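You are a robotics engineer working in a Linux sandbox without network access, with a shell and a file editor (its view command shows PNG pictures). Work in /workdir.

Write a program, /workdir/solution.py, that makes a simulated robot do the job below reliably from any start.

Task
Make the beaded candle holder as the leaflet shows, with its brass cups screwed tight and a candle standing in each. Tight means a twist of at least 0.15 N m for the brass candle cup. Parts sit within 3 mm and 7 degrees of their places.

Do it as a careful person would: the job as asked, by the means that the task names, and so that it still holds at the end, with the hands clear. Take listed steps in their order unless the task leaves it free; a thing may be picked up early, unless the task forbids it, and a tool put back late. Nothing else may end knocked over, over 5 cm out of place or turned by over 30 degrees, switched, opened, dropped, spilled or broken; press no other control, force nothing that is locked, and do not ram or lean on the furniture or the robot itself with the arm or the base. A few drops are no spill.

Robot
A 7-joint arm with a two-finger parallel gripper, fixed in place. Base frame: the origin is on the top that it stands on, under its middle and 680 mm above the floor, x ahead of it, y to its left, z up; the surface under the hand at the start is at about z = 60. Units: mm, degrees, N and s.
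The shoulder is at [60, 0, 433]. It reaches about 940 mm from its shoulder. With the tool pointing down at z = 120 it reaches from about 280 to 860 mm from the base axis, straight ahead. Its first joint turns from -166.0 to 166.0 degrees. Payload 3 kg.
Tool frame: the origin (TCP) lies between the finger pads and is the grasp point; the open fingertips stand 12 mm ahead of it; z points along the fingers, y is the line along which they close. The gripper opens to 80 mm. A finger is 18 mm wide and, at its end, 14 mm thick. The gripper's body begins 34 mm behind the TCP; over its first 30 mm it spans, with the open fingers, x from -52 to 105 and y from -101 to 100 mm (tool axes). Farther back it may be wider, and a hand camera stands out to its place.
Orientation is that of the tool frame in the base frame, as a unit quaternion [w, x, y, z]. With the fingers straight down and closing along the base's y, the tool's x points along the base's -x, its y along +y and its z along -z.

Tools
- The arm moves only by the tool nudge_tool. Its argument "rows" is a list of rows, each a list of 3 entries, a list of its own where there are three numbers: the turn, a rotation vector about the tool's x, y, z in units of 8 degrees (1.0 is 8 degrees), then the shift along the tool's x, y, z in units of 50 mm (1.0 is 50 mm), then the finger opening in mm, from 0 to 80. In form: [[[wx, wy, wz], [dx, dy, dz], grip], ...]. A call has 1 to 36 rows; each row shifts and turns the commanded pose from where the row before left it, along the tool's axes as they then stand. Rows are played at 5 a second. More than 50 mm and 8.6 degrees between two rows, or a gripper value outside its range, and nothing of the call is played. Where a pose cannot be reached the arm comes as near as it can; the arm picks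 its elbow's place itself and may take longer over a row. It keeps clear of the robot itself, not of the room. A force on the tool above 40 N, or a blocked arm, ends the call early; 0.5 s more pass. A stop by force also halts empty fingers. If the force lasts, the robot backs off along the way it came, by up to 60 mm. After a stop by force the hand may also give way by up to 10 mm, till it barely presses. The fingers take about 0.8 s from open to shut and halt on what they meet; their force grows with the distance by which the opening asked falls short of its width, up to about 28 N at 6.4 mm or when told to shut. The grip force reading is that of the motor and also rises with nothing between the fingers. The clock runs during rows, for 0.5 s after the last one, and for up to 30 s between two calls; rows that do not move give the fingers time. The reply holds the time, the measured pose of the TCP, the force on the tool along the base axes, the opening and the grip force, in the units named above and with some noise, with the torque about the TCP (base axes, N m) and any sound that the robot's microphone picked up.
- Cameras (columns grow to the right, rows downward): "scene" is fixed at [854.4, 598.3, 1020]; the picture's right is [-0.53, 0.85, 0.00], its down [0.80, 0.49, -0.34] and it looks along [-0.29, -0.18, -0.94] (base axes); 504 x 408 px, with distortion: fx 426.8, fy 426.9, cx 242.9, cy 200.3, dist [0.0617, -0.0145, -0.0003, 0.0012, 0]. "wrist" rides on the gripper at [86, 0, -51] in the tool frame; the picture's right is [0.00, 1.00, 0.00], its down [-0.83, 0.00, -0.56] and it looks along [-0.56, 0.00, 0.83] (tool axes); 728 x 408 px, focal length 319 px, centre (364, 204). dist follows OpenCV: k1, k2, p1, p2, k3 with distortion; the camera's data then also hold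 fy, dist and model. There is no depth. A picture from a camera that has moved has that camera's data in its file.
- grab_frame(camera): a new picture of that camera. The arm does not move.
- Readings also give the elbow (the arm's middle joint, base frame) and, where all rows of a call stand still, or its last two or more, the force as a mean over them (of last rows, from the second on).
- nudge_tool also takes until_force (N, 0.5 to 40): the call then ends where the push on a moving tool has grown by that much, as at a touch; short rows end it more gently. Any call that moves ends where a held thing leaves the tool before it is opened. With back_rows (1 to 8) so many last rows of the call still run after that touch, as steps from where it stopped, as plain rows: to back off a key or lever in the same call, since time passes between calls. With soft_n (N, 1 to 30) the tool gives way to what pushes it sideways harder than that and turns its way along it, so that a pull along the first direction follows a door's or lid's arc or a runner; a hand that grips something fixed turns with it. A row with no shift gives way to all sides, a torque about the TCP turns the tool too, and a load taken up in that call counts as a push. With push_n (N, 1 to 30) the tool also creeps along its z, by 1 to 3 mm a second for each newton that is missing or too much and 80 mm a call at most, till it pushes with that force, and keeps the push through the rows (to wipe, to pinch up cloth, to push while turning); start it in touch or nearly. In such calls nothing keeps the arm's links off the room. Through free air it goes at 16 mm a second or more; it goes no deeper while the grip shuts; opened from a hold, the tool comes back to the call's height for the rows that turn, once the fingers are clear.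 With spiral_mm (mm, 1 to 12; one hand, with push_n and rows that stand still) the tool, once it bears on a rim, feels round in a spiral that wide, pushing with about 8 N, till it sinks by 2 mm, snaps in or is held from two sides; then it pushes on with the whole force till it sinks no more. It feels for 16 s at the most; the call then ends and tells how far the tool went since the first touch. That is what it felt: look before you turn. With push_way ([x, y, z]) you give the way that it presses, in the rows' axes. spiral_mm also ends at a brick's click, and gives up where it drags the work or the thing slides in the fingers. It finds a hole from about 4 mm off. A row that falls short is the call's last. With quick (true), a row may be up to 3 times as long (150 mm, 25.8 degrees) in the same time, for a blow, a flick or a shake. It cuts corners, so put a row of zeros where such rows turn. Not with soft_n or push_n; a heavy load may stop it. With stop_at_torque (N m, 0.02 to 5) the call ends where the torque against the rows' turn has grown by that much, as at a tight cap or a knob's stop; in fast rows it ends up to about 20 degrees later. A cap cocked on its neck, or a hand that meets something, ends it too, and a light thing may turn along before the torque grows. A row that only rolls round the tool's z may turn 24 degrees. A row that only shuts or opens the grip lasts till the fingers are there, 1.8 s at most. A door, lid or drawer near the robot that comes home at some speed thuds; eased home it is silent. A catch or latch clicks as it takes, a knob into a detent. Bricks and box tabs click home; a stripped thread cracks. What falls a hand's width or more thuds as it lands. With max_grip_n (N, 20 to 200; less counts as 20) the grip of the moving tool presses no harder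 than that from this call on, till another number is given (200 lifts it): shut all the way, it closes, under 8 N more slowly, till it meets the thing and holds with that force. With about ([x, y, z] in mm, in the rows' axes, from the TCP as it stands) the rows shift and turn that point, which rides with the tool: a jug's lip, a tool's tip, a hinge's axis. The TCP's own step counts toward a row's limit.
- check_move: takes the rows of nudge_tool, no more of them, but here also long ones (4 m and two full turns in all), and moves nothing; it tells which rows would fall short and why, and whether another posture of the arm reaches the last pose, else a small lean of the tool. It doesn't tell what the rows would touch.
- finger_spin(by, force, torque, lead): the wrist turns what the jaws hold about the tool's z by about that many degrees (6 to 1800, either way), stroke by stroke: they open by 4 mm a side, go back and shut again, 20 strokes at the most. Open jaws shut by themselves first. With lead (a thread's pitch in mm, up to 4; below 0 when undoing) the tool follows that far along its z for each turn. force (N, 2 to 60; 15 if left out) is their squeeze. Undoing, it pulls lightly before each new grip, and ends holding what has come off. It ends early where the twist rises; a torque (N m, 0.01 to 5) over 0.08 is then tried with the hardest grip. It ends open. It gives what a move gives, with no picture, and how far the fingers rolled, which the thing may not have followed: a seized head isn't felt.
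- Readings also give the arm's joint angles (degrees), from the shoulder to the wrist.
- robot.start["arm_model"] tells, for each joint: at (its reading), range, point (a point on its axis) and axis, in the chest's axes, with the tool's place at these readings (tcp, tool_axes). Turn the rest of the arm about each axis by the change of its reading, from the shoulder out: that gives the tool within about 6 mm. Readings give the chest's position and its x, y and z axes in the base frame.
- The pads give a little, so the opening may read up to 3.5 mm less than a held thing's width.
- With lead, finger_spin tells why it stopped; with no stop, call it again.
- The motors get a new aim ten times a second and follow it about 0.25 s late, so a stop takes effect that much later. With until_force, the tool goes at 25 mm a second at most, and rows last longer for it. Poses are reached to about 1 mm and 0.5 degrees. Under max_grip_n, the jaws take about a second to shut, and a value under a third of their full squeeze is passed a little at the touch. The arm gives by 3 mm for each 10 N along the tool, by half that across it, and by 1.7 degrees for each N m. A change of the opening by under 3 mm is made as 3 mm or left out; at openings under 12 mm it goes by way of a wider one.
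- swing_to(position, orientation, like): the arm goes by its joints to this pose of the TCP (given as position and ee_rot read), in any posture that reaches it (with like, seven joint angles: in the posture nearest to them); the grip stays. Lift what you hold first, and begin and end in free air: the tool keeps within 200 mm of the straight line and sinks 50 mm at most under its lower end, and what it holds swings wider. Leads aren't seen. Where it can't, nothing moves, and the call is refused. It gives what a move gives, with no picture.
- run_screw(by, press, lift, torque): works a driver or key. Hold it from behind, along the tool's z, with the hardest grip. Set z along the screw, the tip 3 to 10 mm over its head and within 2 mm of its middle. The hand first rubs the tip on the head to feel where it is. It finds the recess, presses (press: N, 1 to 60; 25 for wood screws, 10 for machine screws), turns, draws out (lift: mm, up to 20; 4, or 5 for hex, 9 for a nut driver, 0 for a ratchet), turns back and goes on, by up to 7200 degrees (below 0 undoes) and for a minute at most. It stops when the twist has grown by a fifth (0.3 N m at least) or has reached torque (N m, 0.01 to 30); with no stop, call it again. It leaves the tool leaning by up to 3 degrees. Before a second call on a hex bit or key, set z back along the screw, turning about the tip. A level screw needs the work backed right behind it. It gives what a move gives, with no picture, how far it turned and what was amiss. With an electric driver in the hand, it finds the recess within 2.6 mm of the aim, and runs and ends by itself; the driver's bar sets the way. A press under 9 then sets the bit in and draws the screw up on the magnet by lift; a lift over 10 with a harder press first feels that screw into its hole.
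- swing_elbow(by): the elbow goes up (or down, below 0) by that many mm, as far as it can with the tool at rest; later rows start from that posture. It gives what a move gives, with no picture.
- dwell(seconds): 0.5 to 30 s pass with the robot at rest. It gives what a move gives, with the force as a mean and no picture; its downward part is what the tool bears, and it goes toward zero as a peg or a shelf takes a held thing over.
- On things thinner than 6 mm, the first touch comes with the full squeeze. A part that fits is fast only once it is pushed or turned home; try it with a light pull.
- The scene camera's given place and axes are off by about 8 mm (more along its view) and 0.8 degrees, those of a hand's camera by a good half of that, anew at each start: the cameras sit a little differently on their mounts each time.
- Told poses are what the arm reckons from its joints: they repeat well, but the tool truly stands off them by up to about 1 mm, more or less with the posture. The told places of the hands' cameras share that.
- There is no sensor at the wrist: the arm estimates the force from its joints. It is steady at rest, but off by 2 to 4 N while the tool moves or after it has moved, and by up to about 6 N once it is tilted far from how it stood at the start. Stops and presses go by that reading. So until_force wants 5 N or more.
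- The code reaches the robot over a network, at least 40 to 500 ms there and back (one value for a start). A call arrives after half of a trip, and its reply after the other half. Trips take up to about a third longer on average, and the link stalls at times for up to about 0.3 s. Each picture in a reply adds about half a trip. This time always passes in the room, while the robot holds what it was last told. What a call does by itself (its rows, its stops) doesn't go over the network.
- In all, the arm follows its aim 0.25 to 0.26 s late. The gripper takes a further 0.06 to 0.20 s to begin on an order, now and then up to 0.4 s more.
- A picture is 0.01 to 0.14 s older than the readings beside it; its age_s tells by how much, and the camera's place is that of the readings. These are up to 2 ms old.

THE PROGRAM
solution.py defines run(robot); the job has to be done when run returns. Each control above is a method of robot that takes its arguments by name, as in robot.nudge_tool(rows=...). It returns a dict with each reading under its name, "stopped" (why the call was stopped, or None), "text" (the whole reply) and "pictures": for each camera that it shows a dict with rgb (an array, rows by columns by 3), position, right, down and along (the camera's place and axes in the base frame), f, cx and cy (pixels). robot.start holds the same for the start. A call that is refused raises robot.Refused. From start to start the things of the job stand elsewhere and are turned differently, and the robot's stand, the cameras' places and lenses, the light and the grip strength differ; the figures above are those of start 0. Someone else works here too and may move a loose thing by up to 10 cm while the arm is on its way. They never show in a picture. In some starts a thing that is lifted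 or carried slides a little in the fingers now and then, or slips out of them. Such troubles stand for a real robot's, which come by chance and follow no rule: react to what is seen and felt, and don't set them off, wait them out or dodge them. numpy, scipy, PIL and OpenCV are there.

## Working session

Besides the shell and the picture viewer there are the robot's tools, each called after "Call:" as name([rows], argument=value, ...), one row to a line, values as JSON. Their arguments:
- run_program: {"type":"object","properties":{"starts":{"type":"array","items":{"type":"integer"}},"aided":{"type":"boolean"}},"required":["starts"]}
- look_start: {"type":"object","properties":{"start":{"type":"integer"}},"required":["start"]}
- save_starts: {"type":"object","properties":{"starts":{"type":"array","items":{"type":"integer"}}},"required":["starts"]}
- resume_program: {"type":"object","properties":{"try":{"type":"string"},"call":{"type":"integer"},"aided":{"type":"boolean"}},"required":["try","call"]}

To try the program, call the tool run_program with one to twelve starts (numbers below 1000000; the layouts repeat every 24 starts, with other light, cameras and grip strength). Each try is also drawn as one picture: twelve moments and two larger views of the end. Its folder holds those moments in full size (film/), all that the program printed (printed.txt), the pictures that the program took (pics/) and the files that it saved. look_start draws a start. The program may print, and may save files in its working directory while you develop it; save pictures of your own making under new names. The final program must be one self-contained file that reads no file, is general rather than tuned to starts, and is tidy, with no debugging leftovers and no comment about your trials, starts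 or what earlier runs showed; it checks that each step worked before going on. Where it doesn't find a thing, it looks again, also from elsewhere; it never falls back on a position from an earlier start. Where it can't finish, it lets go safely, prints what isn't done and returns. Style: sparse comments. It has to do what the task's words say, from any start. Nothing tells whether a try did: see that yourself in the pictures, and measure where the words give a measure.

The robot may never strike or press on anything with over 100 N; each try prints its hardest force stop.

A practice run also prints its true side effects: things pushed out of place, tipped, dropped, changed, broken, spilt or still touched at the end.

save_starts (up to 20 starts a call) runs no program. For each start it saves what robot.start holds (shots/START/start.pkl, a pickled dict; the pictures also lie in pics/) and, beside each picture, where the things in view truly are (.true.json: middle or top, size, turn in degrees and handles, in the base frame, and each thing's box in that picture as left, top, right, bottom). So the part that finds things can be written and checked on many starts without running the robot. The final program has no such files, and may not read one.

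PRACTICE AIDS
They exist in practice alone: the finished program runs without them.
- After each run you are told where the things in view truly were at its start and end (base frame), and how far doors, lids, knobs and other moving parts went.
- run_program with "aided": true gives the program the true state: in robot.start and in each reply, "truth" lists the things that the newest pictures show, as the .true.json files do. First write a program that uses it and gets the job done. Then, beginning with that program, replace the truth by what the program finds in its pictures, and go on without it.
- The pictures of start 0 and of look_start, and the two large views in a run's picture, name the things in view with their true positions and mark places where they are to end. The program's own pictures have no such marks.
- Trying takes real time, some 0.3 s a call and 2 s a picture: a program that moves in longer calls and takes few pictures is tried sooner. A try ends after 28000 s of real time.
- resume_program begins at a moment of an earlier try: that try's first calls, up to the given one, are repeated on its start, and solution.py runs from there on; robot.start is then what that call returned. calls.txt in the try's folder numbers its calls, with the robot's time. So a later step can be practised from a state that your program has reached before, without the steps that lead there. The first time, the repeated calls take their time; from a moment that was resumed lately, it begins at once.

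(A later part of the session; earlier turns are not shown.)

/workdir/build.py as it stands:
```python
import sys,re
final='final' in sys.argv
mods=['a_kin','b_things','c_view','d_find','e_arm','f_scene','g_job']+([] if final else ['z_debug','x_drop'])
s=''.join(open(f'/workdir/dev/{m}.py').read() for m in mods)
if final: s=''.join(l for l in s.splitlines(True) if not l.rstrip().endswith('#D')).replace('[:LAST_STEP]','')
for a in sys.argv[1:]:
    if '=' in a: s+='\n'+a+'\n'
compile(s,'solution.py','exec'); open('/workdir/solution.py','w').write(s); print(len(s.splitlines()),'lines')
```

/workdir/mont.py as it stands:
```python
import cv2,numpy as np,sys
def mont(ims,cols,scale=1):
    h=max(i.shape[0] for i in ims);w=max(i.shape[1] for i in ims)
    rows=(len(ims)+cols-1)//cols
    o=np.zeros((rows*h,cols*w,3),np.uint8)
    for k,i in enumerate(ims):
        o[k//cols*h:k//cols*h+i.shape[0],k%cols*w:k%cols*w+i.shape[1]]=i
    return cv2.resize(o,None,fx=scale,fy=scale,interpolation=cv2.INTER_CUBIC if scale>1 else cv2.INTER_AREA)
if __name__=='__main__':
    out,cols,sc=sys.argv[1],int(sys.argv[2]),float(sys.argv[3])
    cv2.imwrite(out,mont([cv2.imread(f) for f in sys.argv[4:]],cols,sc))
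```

```bash
cd /workdir && cat dev/g_job.py
```

```text
# ---------------------------------------------------------------- the job

class Lost(Trouble):
    """Something is not where it was thought to be; `spot` is where to look."""

    def __init__(self, message, spot):
        super().__init__(message)
        self.spot = np.array(spot)


class Job:
    def __init__(self, robot):
        self.arm, self.scene, self.held = Arm(robot), None, None
        self.drawn, self.turns = [], [0, 0, 0]
        camera = robot.start["pictures"]["scene"]
        eye, along = np.array(camera["position"]), np.array(camera["along"])
        self.spot = eye - along * eye[2] / along[2]

    def survey(self):
        arm, views = self.arm, []
        arm.slide(np.r_[arm.place[:2], max(arm.place[2], SHOULDER[2])])
        for stations in ([(-20, 540), (0, 430), (0, 620), (20, 540)], [(45, 500), (10, 330), (-10, 330), (-45, 500)],
                         [(-70, 500), (-30, 660), (30, 660), (70, 500)]):
            for side, radius in stations:
                bearing = heading(self.spot - SHOULDER) + side
                place, rot = SHOULDER + turn(2, bearing) @ (radius, 0, 0), facing(bearing + 180, -34)
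                joints = solve_joints(place, rot)
                if joints is not None and arm.swing(joints):
                    views.append(arm.look())
            pixels = np.concatenate([view.rgb[view.blind == 0] for view in views])
            arm.lens.white = np.median(pixels[pixels[:, 2] >= np.percentile(pixels[:, 2], 93)], axis=0)
            try:
                self.scene = scene = Scene(views, self.spot)
                break
            except Trouble:
                continue
        else:
            raise Trouble("the kit was not found")
        scene.refine(views)
        bearing = heading(scene.base.place - SHOULDER)
        for yaw, tilt in [(180, -30), (180, 0), (110, -10), (60, 0), (0, 10), (0, -25), (-70, 0)]:
            views += self.view_of(scene.base.place, 300, [(bearing + yaw, tilt)])
        scene.refine(views)
        scene.map_clutter(views)
        log("survey", len(views), "table %.1f" % scene.table, arm.lens.mount, "shows %.2f" % min(shows(views, b, scene.bodies()) for b in scene.parts))  #D

    def view_of(self, point, distance, postures):
        """A picture of a point, in a list, from the first of the (yaw, tilt) postures that has room."""
        room, boxes, lens = Room(self.scene), self.boxes(), self.arm.lens
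        for yaw, tilt in postures:
            rot = facing(yaw, tilt)
            place = point - rot @ (lens.eye + distance * lens.axes[:, 2])
            joints = solve_joints(place, rot)
            if joints is not None and room.gap(joints, boxes) > 20 and self.travel(place, rot):
                return [self.arm.look(self.held)]
        return []

    def views_round(self, point, distance, tilt):
        """Pictures of a point from up to three sides."""
        point, bearing, views = np.r_[point[:2], self.scene.table + 20], heading(point - SHOULDER), []
        for side in (180, 60, -60):
            postures = [(bearing + side + more, tilt + lean) for lean in (0, -15, 15, -30) for more in (0, 25, -25)]
            views += self.view_of(point, distance, postures) or self.view_of(point, distance + 80, postures)
        return views

    def review(self, spot, kind, rod):
        """Looks round a spot, and from higher up and at other spots while a part is missing."""
        scene = self.scene
        for point, distance in [(spot, 330), (spot, 480)] + [(flat.place, 480) for flat in [scene.base] + scene.boards]:
            views = self.views_round(point, distance, -15)
            if views:
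                scene.update(views, kind, rod)
            if not any(self.needs(part.kind) for part in scene.missing):
                return

    def needs(self, kind):
        placed = [part.kind for stack in self.scene.stacks for part in stack]
        return placed.count(kind) < [step[0] for step in STEPS].count(kind)

    def boxes(self):
        return hand_boxes(max(self.arm.width, self.arm.opening), self.held.skin() if self.held else None)

    def travel(self, place, rot):
        """Up, across and down, by way of open space if need be; tells whether there was a way."""
        arm, room, boxes = self.arm, Room(self.scene), self.boxes()
        goal, high = solve_joints(place, rot), SHOULDER + turn(2, heading(place - SHOULDER)) @ (480, 0, 0)
        if goal is None:
            return False
        if not self.cross(room, goal, boxes):
            log("   VIA")  #D
            vias = (solve_joints(high, facing(yaw_tilt(axes)[0])) for axes in (rot, arm.rot))
            if not any(via is not None and self.cross(room, via, boxes) and self.cross(room, goal, boxes) for via in vias):
                return False
        log("  travel", place, "yaw %.0f tilt %.0f" % yaw_tilt(rot), "height %.0f" % (arm.place[2] - self.scene.table), goal)  #D
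        if np.linalg.norm(arm.aim[0] - place) > 1:
            self.check(arm.slide(place, step=25))
        return True

    def cross(self, room, goal, boxes):
        """Brings the arm to a posture, or to one above it; tells whether there was a way."""
        arm = self.arm
        for start, end in islice(room.routes(arm.joints, goal, boxes), 0, 9, 3):
            shift = tool_pose(start)[0] - tool_pose(arm.joints)[0]
            if np.linalg.norm(shift) > 2:
                self.check(arm.slide(arm.aim[0] + shift, step=25))
            arrived = arm.swing(end)
            if arrived is not None:
                self.check(arrived)
                return True
        return False

    def approach(self, place, rot):
        arm = self.arm
        if level_distance(place, arm.place) < 10 and np.linalg.norm(to_rotvec(arm.rot.T @ rot)) < 30:
            self.check(arm.slide(np.r_[arm.aim[0][:2], place[2]]) and arm.slide(place, rot))
        elif not self.travel(place, rot):
            self.scene.shunned.append((place, rot))
            raise Lost("there is no clear way", place)

    def check(self, arrived=True):
        arm = self.arm
        if self.held and arm.width < self.held.kind.width / 2:
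            part, self.held = from_frame(self.held, arm.place, arm.rot), None
            self.scene.missing.append(part)
            raise Lost(f"the {part.kind.name} slipped out", part.place)
        if not arrived:
            raise Lost(f"the arm fell short ({arm.stopped})", arm.place)

    def inspect(self, part):
        """Finds out from close by how a part that has strayed is lying."""
        scene = self.scene
        views = self.views_round(part.middle, 210, -5)
        scene.parts.remove(part)
        found = scene.search(views, part.kind, [part.middle]) if views else part
        if not found:
            scene.missing.append(part)
            raise Lost(f"the {part.kind.name} is not in its place", part.middle)
        found.strayed = False
        scene.parts.append(found)

    def choose(self, kind, rod):
        """The farthest part that is easy to take, as it may be in the way of others, or else the easiest."""
        scene, plans = self.scene, []
        for part in [part for part in scene.parts if part.kind is kind and part.strayed]:
            self.inspect(part)
        for part in sorted((p for p in scene.parts if p.kind is kind), key=lambda p: -level_distance(p.place, SHOULDER)):
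            plans.append((*plan_grasp(scene, Room(scene, part), part, rod), part))
            if plans[-1][0] < 2.5:
                break
        if not plans:
            raise Lost(f"no {kind.name} was found", scene.base.place)
        cost, place, rot, end, part = min(plans, key=first)
        log(" choose cost %.1f" % cost)  #D
        if cost == np.inf:
            raise Lost(f"the hand has no room at the {kind.name}", part.place)
        part.place, part.rot = end.place, end.rot
        return part, place, rot

    def take(self, kind, rod):
        arm, scene = self.arm, self.scene
        part, place, rot = self.choose(kind, rod)
        arm.opening = kind.width + 14
        self.approach(place + HOVER * UP, rot)
        arm.grip(kind.width + 14)
        views, thought = [arm.look()], part.middle
        if not scene.follow(views, [part]):
            raise Lost(f"the {kind.name} is not in its place", thought)
        log(" pre", part.middle - thought, "shows %.2f" % shows(views, part, scene.bodies()), true_offset(part), "drift", LAST["drift"])  #D
        place = place + part.middle - thought
        self.check(arm.slide(place + 35 * UP) and arm.slide(place, step=5, until_force=12))
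        arm.grip(0)
        log(" grip", arm.width, arm.place - place)  #D
        if abs(arm.width - kind.width) > 4.5:
            arm.grip(kind.width + 14)
            scene.shunned.append((place, rot))
            raise Lost(f"the {kind.name} was not caught", thought)
        boards = [board for board in scene.boards if part in scene.load_of(board) and part.upright]
        scene.parts.remove(part)
        self.held = in_frame(part, arm.place, arm.rot)
        self.held.place[1] -= self.held.middle[1]
        for board in boards:
            self.draw_nearer(board, part)
        self.check(arm.rise(40, step=10))
        for board in set(boards) & set(self.drawn):
            scene.follow([arm.look(self.held)], [board] + scene.load_of(board))

    def draw_nearer(self, board, handle):
        """Slides a board towards the robot, by a part on its peg, if a part on it can't be reached."""
        scene, way = self.scene, unit((board.place - handle.place) * (1, 1, 0))
        load = scene.load_of(board)
        for part in load:
            gain = way @ unit((SHOULDER - part.place) * (1, 1, 0))
            if board not in self.drawn and abs(gain) > 0.7 and self.needs(part.kind) and stranded(scene, part):
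                self.drawn.append(board)
                start = self.arm.place
                self.arm.slide(self.arm.aim[0] + 35 * np.sign(gain) * way, step=3, until_force=15)
                log(" drawn", self.arm.place - start, self.arm.stopped)  #D
                for body in [board] + load:
                    body.place = body.place + (self.arm.place - start) * (1, 1, 0)

    def set_aside(self):
        """Puts the held part down on free table, to be taken afresh."""
        arm, scene = self.arm, self.scene
        place, rot = plan_aside(scene, Room(scene), self.held, arm.place)
        if place is None:
            raise Trouble(f"there is no room to put the {self.held.kind.name} down")
        self.approach(place + 20 * UP, rot)
        arm.slide(place - UP, step=2.5, until_force=8)
        self.check()
        part, self.held = from_frame(self.held, arm.place, arm.rot), None
        arm.grip(part.kind.width + 14)
        scene.missing.append(part)
        raise Lost(f"the {part.kind.name} had to be put down", part.place)

    def aim_at(self, rod, rot):
        """Holds the part over its rod and measures both in one picture; gives the part's axis."""
        arm, scene, kind = self.arm, self.scene, self.held.kind
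        gap = 8 + kind.radius * np.tan(np.radians(np.clip(31 - yaw_tilt(rot)[1], 0, 60)))
        place = scene.mouth(kind, rod) + gap * UP - rot @ self.held.place
        self.approach(place, rot)
        views = [arm.look()]
        self.check()
        part, holder = from_frame(self.held, arm.place, arm.rot), [body.copy() for body in scene.holder()]
        others, (x, y, z) = holder + scene.boards + scene.parts + [part], arm.rot.T
        was = part.copy()  #D
        groups = [Loose(holder, np.diag([5, 5, 0.7]), [3 * UP]),
                  Loose([part], [2 * x, 0.7 * y, 2 * z], [4 * y, x, z] + [20 * part.rot[:, 2]] * (not kind.round))]
        fit(views, groups, others, (16, 10, 6, 3, 2))
        sure = [shows(views, body, others) for body in (holder[0], part)]
        log(" aim base", holder[0].place - scene.base.place, "part", (part.middle - was.middle) @ arm.rot, to_rotvec(part.rot @ was.rot.T) @ arm.rot, "shows", np.array(sure) * 10, "w", arm.width, "drift", LAST["drift"], true_offset(part))  #D
        if sure[0] < 0.4:
            raise Lost("the base is not in its place", scene.base.place)
        for body, fitted in zip(scene.holder(), holder):
            body.place, body.rot = np.r_[fitted.place[:2], body.place[2]], fitted.rot
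        self.held = in_frame(part, arm.place, arm.rot)
        return scene.mouth(kind, rod) + (holder[0].place[2] - scene.table) * UP

    def put(self, rod):
        arm, scene, kind = self.arm, self.scene, self.held.kind
        cost, rot = plan_setting(scene, Room(scene), self.held, rod)
        for ahead, aside in [(0, 0), (0, 0), (1.2, 0), (-1.2, 0), (0, 1.2), (0, -1.2), (2.4, 0), (-2.4, 0)]:
            if cost == np.inf:
                break
            mouth = self.aim_at(rod, rot)
            rot = upending(arm.rot @ self.held.rot[:, 2]) @ arm.rot
            place = mouth + turn(2, yaw_tilt(rot)[0]) @ (ahead, aside, 0) - rot @ self.held.place
            arm.settle(place + 4 * UP, rot)
            self.check()
            depth = self.free_depth(place, rot, rod)
            off = arm.place - place  #D
            arm.slide(arm.aim[0] - (depth + 4) * UP, step=2.5, until_force=10)
            self.check()
            sunk = place[2] - arm.place[2]
            log(" put", (ahead, aside), "sunk %.1f of %.1f" % (sunk, depth), off[:2], (arm.place - place)[:2], (arm.stopped or "")[:7], "F", LAST["reply"]["contact_force"])  #D
            if sunk > 0.45 * entry(kind) or kind is CUP and self.caught():
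                return
        self.set_aside()

    def caught(self):
        """Tries the held cup with a slight lift: whether its thread has taken hold and the base comes along."""
        arm, holder = self.arm, self.scene.holder()
        low, tops = arm.aim[0], []
        for lift in (0, 5):
            arm.slide(low + lift * UP, step=2.5)
            trial = [body.copy() for body in holder if level_distance(body.place, arm.place) < 30]
            fit([arm.look(self.held)], [Loose(trial, np.diag([0.5, 0.5, 4]))], trial + holder[:1], (10, 6, 3, 2))
            tops.append(trial[0].place[2])
        log(" caught?", tops[1] - tops[0])  #D
        return tops[1] - tops[0] > 2 and arm.slide(low, step=2.5)

    def free_depth(self, place, rot, rod):
        """How far the hand may follow a part down from the mouth."""
        scene, kind = self.scene, self.held.kind
        if kind in (CUP, CANDLE):
            return entry(kind) + 5
        room, boxes = Room(scene), hand_boxes(kind.width + 10)
        depth, seat = entry(kind), (scene.mouth(kind, rod) - scene.seat(kind, rod))[2]
        while depth + 3 < seat and all(hand_gap(place - (depth + 2) * UP, rot, boxes, points) > 2
                                       for points in (room.tall, room.flat)):
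            depth += 2
        return depth

    def add(self, kind, rod):
        arm, scene = self.arm, self.scene
        if not self.held:
            self.take(kind, rod)
        self.put(rod)
        part, self.held = from_frame(self.held, arm.place, arm.rot), None
        arm.grip(kind.width + 10)
        scene.stack(part, rod)
        self.turns[rod] = 0
        arm.rise(45, step=15)

    def excess(self, rod):
        """Checks that the top part of a rod is there; tells by how much it stands too high."""
        arm, scene, part = self.arm, self.scene, self.scene.stacks[rod][-1]
        sure, found = 0, None
        for close in (True, False):
            views = [arm.look()] if close else self.views_round(part.place, 330, -15)
            if views and scene.follow(views, scene.holder()):
                sure, found = scene.top(views, rod)
                log(" seen %.2f" % sure, found and found.place - part.place, found and true_offset(found), "base yaw %.1f" % heading(scene.base.rot[:, 0]))  #D
            elif not close:
                raise Lost("the base is not in its place", scene.base.place)
            if sure > 0.45:
                part.place, part.rot = np.r_[found.place[:2], part.place[2]], found.rot
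                return found.place[2] - part.place[2]
        scene.missing.append(scene.unstack(rod))
        raise Lost(f"the {part.kind.name} is not on its rod", part.place)

    def reach_round(self, rod, lift):
        """Brings the open fingers, upright, round the top part of a rod, which stands too high by lift."""
        arm, part = self.arm, self.scene.stacks[rod][-1]
        room, opening = Room(self.scene, part), part.kind.width + 14
        place, yaw = part.place + (part.kind.grip + lift) * UP, yaw_tilt(arm.rot)[0]
        cost, rot = min(((room.cost(place, facing(yaw + side), opening) + abs(side) / 90, facing(yaw + side))
                         for side in range(-180, 180, 15)), key=first)
        if cost == np.inf:
            raise Trouble(f"the hand has no room at the {part.kind.name}")
        arm.grip(opening)
        self.approach(place + 45 * UP, rot)
        self.check(arm.slide(place, step=5, until_force=12))
        arm.settle(place)

    def tighten(self, rod):
        """Screws down the cup between the fingers; tells whether it got tight."""
        was_tight = False
        while self.turns[rod] < 2 * THREAD:
            angle, tight = self.arm.screw(int(np.clip(360 * (THREAD + 0.3 - self.turns[rod]), 150, 1100)), TWIST)
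            self.turns[rod] += max(angle, 30) / 360
            if tight and (was_tight or self.turns[rod] > THREAD - 0.7):
                return True
            was_tight = tight
        return False

    def secure(self, rod):
        """Sees the top part of a rod home: a cup is screwed tight, anything else is pushed down if it sticks."""
        arm, kind = self.arm, self.scene.stacks[rod][-1].kind
        fast = kind is not CUP
        for _ in range(4):
            lift = self.excess(rod)
            if fast and lift < 2.5:
                return
            self.reach_round(rod, max(0, THREAD - self.turns[rod] if kind is CUP else lift))
            if kind is CUP:
                fast = self.tighten(rod)
            else:
                arm.grip(0)
                arm.slide(arm.aim[0] - (lift + 6) * UP, step=2.5, until_force=18)
                arm.grip(kind.width + 10)
            arm.rise(45, step=15)
        raise Trouble(f"the {kind.name} does not go home")

    def persist(self, kind, rod):
        lost, level = None, len(self.scene.stacks[rod])
        for _ in range(10):
            try:
                if lost:
                    self.arm.rise(50, step=15)
                    if not self.held:
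                        self.arm.grip(80)
                    self.review(lost.spot, kind, rod)
                if len(self.scene.stacks[rod]) == level:
                    self.add(kind, rod)
                return self.secure(rod)
            except Lost as trouble:
                lost = trouble
                log("LOST", lost)  #D
        raise lost

    def verify(self):
        """A last look round the holder."""
        scene = self.scene
        views = self.views_round(scene.base.place, 400, -20)
        if views:
            scene.follow(views, scene.holder())
        for part in (part for stack in scene.stacks for part in stack if views):
            sure = all_show(views, [part], scene.bodies())
            log(" final", part.kind.name, sure and round(sure, 2)) if sure is None or sure < 0.5 else 0  #D
            if sure is not None and sure < 0.2:
                raise Trouble(f"a {part.kind.name} does not show in its place")

    def let_go(self):
        arm = self.arm
        with suppress(Trouble):
            if self.held:
                self.set_aside()
        if self.held:
            arm.slide(np.r_[arm.place[:2], self.scene.table], step=5, until_force=8)
        arm.grip(arm.width + 14)
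        arm.rise(80, step=15)


def run(robot):
    job, steps = Job(robot), STEPS[:LAST_STEP]
    try:
        job.survey()
        while steps:
            log(steps[0][0].name, steps[0][1])  #D
            job.persist(*steps[0])
            steps = steps[1:]
        job.arm.rise(60)
        job.verify()
        print("Done: all beads are on, the cups are tight and the candles stand in them.")
    except (Trouble, robot.Refused) as trouble:
        with suppress(robot.Refused):
            job.let_go()
        print(f"Stopped: {trouble}. Not done:",
              ", ".join(f"{kind.name} on rod {rod + 1}" for kind, rod in steps) or "the last check")
    except Exception:  #D
        import traceback  #D
        log("FAILED", traceback.format_exc())  #D
        print("FAILED", traceback.format_exc()[-200:])  #D
```

```bash
cd /workdir && python3 build.py "_=install_drops(1.0)" && ls runs | tail -5
```

```text
1538 lines
024_start44
025_start25
025_start41
025_start43
025_start47
```

Call:
run_program(starts=[28,33], aided=true)

```text
start 28: the program ran to its end; ended at 334 s after 186 calls; force stops 0; side effects: none; picture: runs/026_start28/film.png
truly, at the start (base frame, mm): teal drum bead middle [695.0, 214.0, 80.0], turned 143.0 degrees; pink saucer bead middle [839.0, 287.0, 76.0], turned 143.0 degrees; wooden ball bead middle [738.0, 272.0, 83.0], turned 143.0 degrees; yellow faceted bead middle [710.0, 113.0, 79.0], turned 143.0 degrees; green saucer bead middle [391.0, 423.0, 76.0], turned 143.0 degrees; wooden ball bead middle [753.0, 171.0, 83.0], turned 143.0 degrees; teal drum bead middle [796.0, 229.0, 80.0], turned 143.0 degrees; pink saucer bead middle [781.0, 330.0, 76.0], turned 143.0 degrees; beeswax candle middle [462.0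, 640.0, 111.0], turned 143.0 degrees; beeswax candle middle [419.0, 582.0, 111.0], turned 143.0 degrees; beeswax candle middle [376.0, 524.0, 111.0], turned 143.0 degrees; brass candle cup middle [520.0, 597.0, 85.0], turned 53.0 degrees; brass candle cup middle [477.0, 539.0, 85.0], turned 53.0 degrees; brass candle cup middle [434.0, 481.0, 85.0], turned 53.0 degrees; candle holder leaflet middle [389.0, 170.0, 193.0], turned 135.0 degrees; orange faceted bead middle [334.0, 466.0, 79.0], turned 143.0 degrees
truly, at the end (base frame, mm): teal drum bead middle [639.0, 309.0, 96.0], turned -153.0 degrees; pink saucer bead middle [839.0, 287.0, 76.0], turned 143.0 degrees; wooden ball bead middle [738.0, 272.0, 83.0], turned 143.0 degrees; yellow faceted bead middle [710.0, 113.0, 79.0], turned 143.0 degrees; green saucer bead middle [391.0, 423.0, 76.0], turned 143.0 degrees; wooden ball bead middle [753.0, 171.0, 83.0], turned 143.0 degrees; teal drum bead middle [697.0, 291.0, 74.0], turned -38.0 degrees; pink saucer bead middle [781.0, 330.0, 76.0], turned 143.0 degrees; beeswax candle middle [462.0, 640.0, 111.0], turned 143.0 degrees; beeswax candle middle [419.0, 582.0, 111.0], turned 143.0 degrees; beeswax candle middle [376.0, 524.0, 111.0], turned 143.0 degrees; brass candle cup middle [520.0, 597.0, 85.0], turned 53.0 degrees; brass candle cup middle [477.0, 539.0, 85.0], turned 53.0 degrees; brass candle cup middle [434.0, 481.0, 85.0], turned 53.0 degrees; terrazzo candle base middle [583.0, 364.0, 124.0], turned 135.0 degrees; purple drum bead middle [652.0, 157.0, 80.0], turned 143.0 degrees
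Stopped: the hand has no room at the teal bead. Not done: teal bead on rod 3, wooden bead on rod 2, pink bead on rod 1, pink bead on rod 3, yellow bead on rod 2, green bead on rod 2, wooden bead on rod 2, brass cup on rod 1, brass cup on rod 3, brass cup on rod 2, candle on rod 1, candle on rod 3, candle on rod 2

start 33: the program ran to its end; ended at 383 s after 187 calls; force stops 0; side effects: none; picture: runs/026_start33/film.png
truly, at the start (base frame, mm): teal drum bead middle [363.0, 270.0, 20.0], turned -9.0 degrees; pink saucer bead middle [270.0, 138.0, 16.0], turned -9.0 degrees; wooden ball bead middle [352.0, 198.0, 23.0], turned -9.0 degrees; yellow faceted bead middle [302.0, 352.0, 19.0], turned -9.0 degrees; green saucer bead middle [762.0, 292.0, 16.0], turned -4.0 degrees; wooden ball bead middle [292.0, 280.0, 23.0], turned -9.0 degrees; teal drum bead middle [281.0, 209.0, 20.0], turned -9.0 degrees; pink saucer bead middle [341.0, 127.0, 16.0], turned -9.0 degrees; beeswax candle middle [817.0, 71.0, 51.0], turned -4.0 degrees; beeswax candle middle [822.0, 143.0, 51.0], turned -4.0 degrees; beeswax candle middle [828.0, 215.0, 51.0], turned -4.0 degrees; brass candle cup middle [745.0, 77.0, 25.0], turned -94.0 degrees; brass candle cup middle [750.0, 148.0, 25.0], turned -94.0 degrees; brass candle cup middle [756.0, 220.0, 25.0], turned -94.0 degrees; black stop bar middle [128.0, 314.0, 9.0], turned 90.0 degrees; purple drum bead middle [374.0, 341.0, 20.0], turned -9.0 degrees
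truly, at the end (base frame, mm): teal drum bead middle [487.0, 379.0, 14.0], turned 43.0 degrees; pink saucer bead middle [270.0, 138.0, 16.0], turned -9.0 degrees; wooden ball bead middle [352.0, 198.0, 23.0], turned -9.0 degrees; yellow faceted bead middle [302.0, 352.0, 19.0], turned -9.0 degrees; green saucer bead middle [762.0, 292.0, 16.0], turned -4.0 degrees; wooden ball bead middle [292.0, 280.0, 23.0], turned -9.0 degrees; teal drum bead middle [467.0, 229.0, 36.0], turned 177.0 degrees; pink saucer bead middle [341.0, 127.0, 16.0], turned -9.0 degrees; beeswax candle middle [817.0, 71.0, 51.0], turned -4.0 degrees; beeswax candle middle [822.0, 143.0, 51.0], turned -4.0 degrees; beeswax candle middle [828.0, 215.0, 51.0], turned -4.0 degrees; brass candle cup middle [745.0, 77.0, 25.0], turned -94.0 degrees; brass candle cup middle [750.0, 148.0, 25.0], turned -94.0 degrees; brass candle cup middle [756.0, 220.0, 25.0], turned -94.0 degrees; candle holder leaflet middle [545.0, 505.0, 133.0], turned 0.0 degrees; purple drum bead middle [373.0, 341.0, 20.0], turned -7.0 degrees
Stopped: the hand has no room at the teal bead. Not done: teal bead on rod 3, wooden bead on rod 2, pink bead on rod 1, pink bead on rod 3, yellow bead on rod 2, green bead on rod 2, wooden bead on rod 2, brass cup on rod 1, brass cup on rod 3, brass cup on rod 2, candle on rod 1, candle on rod 3, candle on rod 2
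```

```bash
cd /workdir && for s in 28 33; do echo == $s; grep -v travel runs/026_start$s/log.txt | cut -c1-190 | head -40; done
```

```text
== 28
  17 p4   coarse 60 [np.float64(0.73), np.float64(0.63), np.float64(0.94), np.float64(0.81)]
  56 p11  survey 11 table 59.4 [-0.2  4.  -3.6 -0.2  0.3  0.2] shows 0.54
  56 p11  teal bead 0
  56 p11   choose cost 0.0
  69 p12   pre [-0.   0.3  0. ] shows 0.96 true [1.  0.4 0.6] tilt 0 drift [0.1 0.  0. ]
  73 p12   grip 29.6 [ 0.2  0.1 -0.3]
  77 p12  DROP teal bead [726.4 272.7 189.6]
  78 p12  LOST the teal bead slipped out
  93 p15     search teal bead 2 best 1.00 [696.7 290.   73.6] [5.9 8.1 0.2] true [0.3 1.  0.4] tilt 90
 114 p18     search teal bead 1 best 0.99 [696.6 290.1  74. ] [6.2 7.9 0. ] true [0.4 0.9 0. ] tilt 90
 114 p18   choose cost 0.0
 120 p19   pre [ 0.4 -0.3  0. ] shows 1.00 true [0.4 0.4 0.6] tilt 0 drift [0.  0.1 0.1]
 124 p19   grip 29.6 [-0.2 -0.2 -0.2]
 130 p20   aim base [ 0.1  0.1 -0.2] part [ 0.6  0.1 -0.4] [-0.   0.2  0. ] shows [10.   9.9] w 29.6 drift [-0.1 -0.1 -0.1] true [0.5 0.4 0.4] tilt 0
 137 p20   put (0, 0) sunk 41.6 of 42.0 [-0.3  0.2] [-0.3  0.5]  F [0.3, 1.1, 0.4]
 140 p21   seen 1.00 [ 0.1  0.2 -0.2] true [0.9 0.  0.8] tilt 0 base yaw 135.2
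 140 p21  teal bead 2
 140 p21   choose cost inf
 140 p21  LOST the hand has no room at the teal bead
 160 p24      follow yellow bead 0.49 [-0.1 -0.9  0. ]
 160 p24   choose cost inf
 160 p24  LOST the hand has no room at the teal bead
 182 p27   choose cost inf
 182 p27  LOST the hand has no room at the teal bead
 204 p30   choose cost inf
 204 p30  LOST the hand has no room at the teal bead
 225 p33   choose cost inf
 225 p33  LOST the hand has no room at the teal bead
 246 p36   choose cost inf
 246 p36  LOST the hand has no room at the teal bead
 267 p39   choose cost inf
 267 p39  LOST the hand has no room at the teal bead
 288 p42   choose cost inf
 288 p42  LOST the hand has no room at the teal bead
 309 p45   choose cost inf
 309 p45  LOST the hand has no room at the teal bead
 330 p48   choose cost inf
 330 p48  LOST the hand has no room at the teal bead
== 33
  20 p4   coarse 0 [np.float64(0.82), np.float64(0.65), np.float64(0.98), np.float64(0.8)]
  62 p11  survey 11 table -0.9 [-1.7 -0.3 -0.4 -0.3  0.5  0.4] shows 0.57
  62 p11  teal bead 0
  62 p11   choose cost 0.0
  71 p12   pre [ 0.9 -0.1  0. ] shows 1.00 true [0.7 0.8 0.9] tilt 0 drift [0.  0.  0.1]
  76 p12   grip 29.3 [ 0.1 -0.1 -0.2]
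  80 p12  DROP teal bead [428.2 271.1  96.6]
  82 p12  LOST the teal bead slipped out
 105 p15     search teal bead 2 best 0.89 [485.1 378.4  12.1] [-6.3  7.8 -0. ] true [1.9 0.6 1.9] tilt 90
 126 p18     search teal bead 1 best 0.99 [485.5 378.3  13.3] [-6.8  7.3  0.2] true [1.5 0.7 0.7] tilt 90
 126 p18   choose cost 1.1
 137 p19   pre [0.6 0.2 0. ] shows 0.97 true [1.1 0.7 0.9] tilt 0 drift [0. 0. 0.]
 142 p19   grip 29.6 [-0.   0.2 -0. ]
 152 p20   aim base [ 0.3  0.9 -0.2] part [0.1 0.2 0. ] [-0.  -0.7  0. ] shows [9.9 9.4] w 29.6 drift [0.  0.1 0.1] true [ 0.5 -0.4  1.2] tilt 0
 160 p20   put (0, 0) sunk 44.7 of 44.0 [-0.2 -0.4] [-0.  -0.4]  F [1.1, -1.0, -0.8]
 164 p21   seen 1.00 [ 0.  -0.2 -1.1] true [ 0.9 -0.9  1.9] tilt 0 base yaw -0.1
 164 p21  teal bead 2
 164 p21   choose cost inf
 164 p21  LOST the hand has no room at the teal bead
 184 p24   choose cost inf
 184 p24  LOST the hand has no room at the teal bead
 208 p27      follow board 0.53 [0.7 0.2 0. ]
 208 p27   choose cost inf
 208 p27  LOST the hand has no room at the teal bead
 233 p30   choose cost inf
 233 p30  LOST the hand has no room at the teal bead
 257 p33   choose cost inf
 257 p33  LOST the hand has no room at the teal bead
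 281 p36   choose cost inf
 281 p36  LOST the hand has no room at the teal bead
 305 p39   choose cost inf
 305 p39  LOST the hand has no room at the teal bead
 329 p42   choose cost inf
 329 p42  LOST the hand has no room at the teal bead
 352 p45   choose cost inf
 352 p45  LOST the hand has no room at the teal bead
 376 p48   choose cost inf
 376 p48  LOST the hand has no room at the teal bead
```

View /workdir/runs/026_start28/film.png

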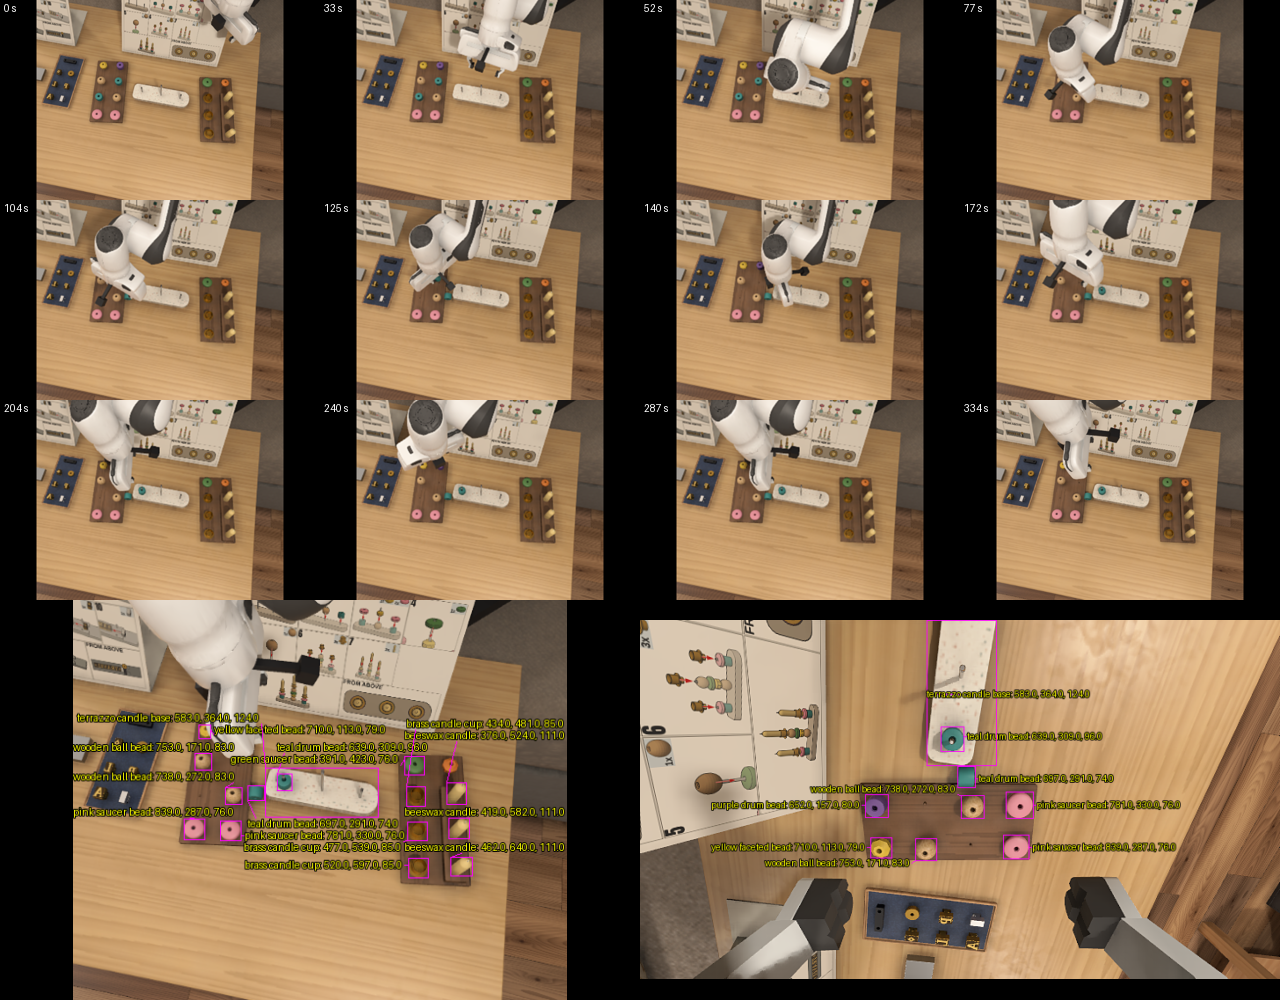

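```bash
cd /workdir && cat dev/t6.py dev/sub.py dev/off.py
```

```text
import pickle,sys,time
exec(''.join(l for f in ('a_kin','b_things','c_view','d_find','e_arm','f_scene','g_job') for l in open(f'/workdir/dev/{f}.py') if not l.rstrip().endswith('#D') or 'VIA' in l))
np.set_printoptions(precision=0,suppress=True,linewidth=200)
SKIP_SPIN=True; VERB='-v' in sys.argv
def log(*a): print(*a)
L=pickle.load(open('/workdir/dev/layouts.pkl','rb'))
NAMES={'teal':TEAL,'purple':PURPLE,'pink':PINK,'green':GREEN,'yellow':YELLOW,'orange':ORANGE,'wooden':BALL,'brass':CUP,'beeswax':CANDLE}
def make(s):
    T=L[s]; sc=Scene.__new__(Scene); P=[(NAMES[t['name'].split()[0]],np.array(t['centre'],float)) for t in T if t['name'].split()[0] in NAMES and 'board' not in t['name']]
    sc.table=0.0 if min(c[2] for _,c in P)<50 else 60.0
    sc.boards=[];sc.parts=[]
    for kit in KITS:
        mine=[(k,c) for k,c in P if k in kit]; m=np.mean([c for _,c in mine],0); best=None
        for yaw in np.arange(0,360,1.):
            R=turn(2,yaw); pl=np.r_[m[:2],sc.table]
            for _ in range(2):
                E=[min(((c-(pl+R@(x,y,0)))*(1,1,0) for kk,(x,y) in zip(kit,PEGS) if kk is k),key=np.linalg.norm) for k,c in mine]; pl=pl+np.mean(E,0)
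            e=np.abs(E).sum()
            if best is None or e<best[0]: best=e,pl,R
        b=Body(BOARD,best[1],best[2]); sc.boards.append(b); sc.parts+=[Body(k,b.at((x,y,8)),b.rot) for k,(x,y) in zip(kit,PEGS)]
    B=[t for t in T if 'terrazzo' in t['name']] or [{'centre':(583,364) if sc.table else (545,230),'yaw':135 if sc.table else 0}]
    F=[t for t in T if 'leaflet' in t['name']] or [{'centre':(545,505),'yaw':0}]
    sc.base=Body(BASE,np.r_[B[0]['centre'][:2],sc.table],turn(2,B[0]['yaw']))
    R=turn(2,F[0]['yaw']); sc.leaflet=Body(LEAFLET,np.r_[F[0]['centre'][:2],sc.table]-R@(0,96.5,0),R)
    sc.shunned=[]; sc.missing,sc.stacks,sc.clutter=[],[[],[],[]],np.zeros((0,3)); sc.rods=[Body(ROD,sc.base.at(top)) for top in ROD_TOPS]
    sc.follow=lambda *a:True
    return sc
class Fake(Arm):
    def __init__(s):
        s.set(solve_joints(np.array([560,200,433.]),facing(200,-34))); s.opening=s.width=80.; s.stopped=None; s.low=99; s.agap=99
        s.lens=Lens({'position':np.array([86,0,-51.]),'right':(0,1,0),'down':(-.83,0,-.56),'along':(-.56,0,.83)},np.zeros(3),np.eye(3))
    def set(s,q):
        s.joints=q; s.place,s.rot=s.aim=tool_pose(q); s.low=min(getattr(s,'low',99),leeway(q))
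        if hasattr(s,'sc'): s.agap=min(s.agap,arm_gap(q,s.sc.leaflet.skin()))
    def slide(s,place,rot=None,step=0,**k):
        w=trace(s.joints,place-s.place)
        if w is None: print('   SLIDE FAILS',s.place,place,s.joints); return False
        for q in w: s.set(q)
        return True
    def swing(s,q): s.set(q); return True
    def grip(s,o): s.opening=o; s.width=max(o,job.kind.width)
    def look(s,load=None): return None
def fit(*a,**k): pass
def shows(*a): return 1
for s in [int(a) for a in sys.argv[1:] if a!='-v'] or range(24):
    job=Job.__new__(Job); job.arm=Fake(); job.scene=job.arm.sc=make(s); job.held=None; job.drawn=[]; job.turns=[0,0,0]; out=[]; t0=time.time()
    choose=job.choose
    def ch(kind,rod):
        part,place,rot=choose(kind,rod); c=Room(job.scene,part).cost(place,rot,kind.width+14); q=solve_joints(place+HOVER*UP,rot)
        out.append('%s %.0f t%.0f q%.0f'%(kind.name[:2],c,yaw_tilt(rot)[1],q[4])); 
        if VERB: print(kind.name,place,yaw_tilt(rot),q,c)
        return part,place,rot
    job.choose=ch
    for kind,rod in STEPS:
        job.kind=kind
        try:
            job.add(kind,rod)
            if kind is CUP: job.reach_round(rod,4.5); job.arm.rise(45)
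        except Trouble as e: out.append('FAIL '+kind.name+' '+str(e)); job.held=None
    print(s,'|'.join(o for o in out if not o.endswith(('0 t0 q0','0 t0 q-0','0 t0 q1','0 t0 q-1'))),'leeway %.0f leaflet %.0f drawn %d %.0fs'%(job.arm.low,job.arm.agap,len(job.drawn),time.time()-t0),flush=True)
def sub(p,*pairs):
    p='/workdir/dev/'+p+'.py'; s=open(p).read()
    for a,b in pairs:
        if isinstance(a,tuple): a=s[s.index(a[0]):s.index(a[1],s.index(a[0]))]
        assert s.count(a)==1,(p,a,s.count(a)); s=s.replace(a,b)
    open(p,'w').write(s)
import pickle,glob,sys,time,json
exec(''.join(l for f in ('a_kin','b_things','c_view','d_find','e_arm','f_scene') for l in open(f'/workdir/dev/{f}.py') if not l.rstrip().endswith('#D')))
np.set_printoptions(precision=2,suppress=True,linewidth=200)
def load(f,load=None,lens=None):
    d=pickle.load(open(f,'rb')); pic=dict(d['pic']); pic['rgb']=cv2.imread(f[:-4]+'.png')[...,::-1]
    if lens is None:
        lens=Lens(pic,d['p'],d['R']); lens.mount=d['mount']; lens.white=d['white']
    v=View(pic,lens,d['p'],d['R'],d['w'],load); v.name=f; v.d=d; v.raw=pic['rgb']; return v
def draw(v,bodies,others,z=2,box=None):
    im=cv2.resize(np.ascontiguousarray(v.raw[...,::-1]),None,fx=z,fy=z,interpolation=cv2.INTER_CUBIC)
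    for b in bodies:
        P,m,g=v.measure(b,others,3)
        for p,e in zip(v.project(P),m): cv2.circle(im,tuple(np.round((p*z+(z-1)/2)*8).astype(int)),9,(255,0,0) if abs(e)<1 else (0,0,255),-1,cv2.LINE_AA,3)
    return im if box is None else im[box[1]*z:box[3]*z,box[0]*z:box[2]*z]
def truth(v,name,near):
    return min((t for t in v.d['truth'] if name in t['name']),key=lambda t:np.linalg.norm(np.subtract(t['centre'],near)))
```

```bash
cd /workdir && ls runs/025_start47 | tail -8 && python3 mont.py v/m.png 2 1 runs/025_start47/v030.png runs/025_start47/v033.png runs/025_start47/v054.png runs/025_start47/v060.png
```

```text
v054.pkl
v054.png
v055.pkl
v055.png
v056.pkl
v056.png
v057.pkl
v057.png[ WARN:0@0.040] global loadsave.cpp:275 findDecoder imread_('runs/025_start47/v060.png'): can't open/read file: check file path/integrity
Traceback (most recent call last):
  File "/workdir/mont.py", line 11, in <module>
    cv2.imwrite(out,mont([cv2.imread(f) for f in sys.argv[4:]],cols,sc))
                    ~~~~^^^^^^^^^^^^^^^^^^^^^^^^^^^^^^^^^^^^^^^^^^^^^^^
  File "/workdir/mont.py", line 3, in mont
    h=max(i.shape[0] for i in ims);w=max(i.shape[1] for i in ims)
  File "/workdir/mont.py", line 3, in <genexpr>
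    h=max(i.shape[0] for i in ims);w=max(i.shape[1] for i in ims)
          ^^^^^^^
AttributeError: 'NoneType' object has no attribute 'shape'
```

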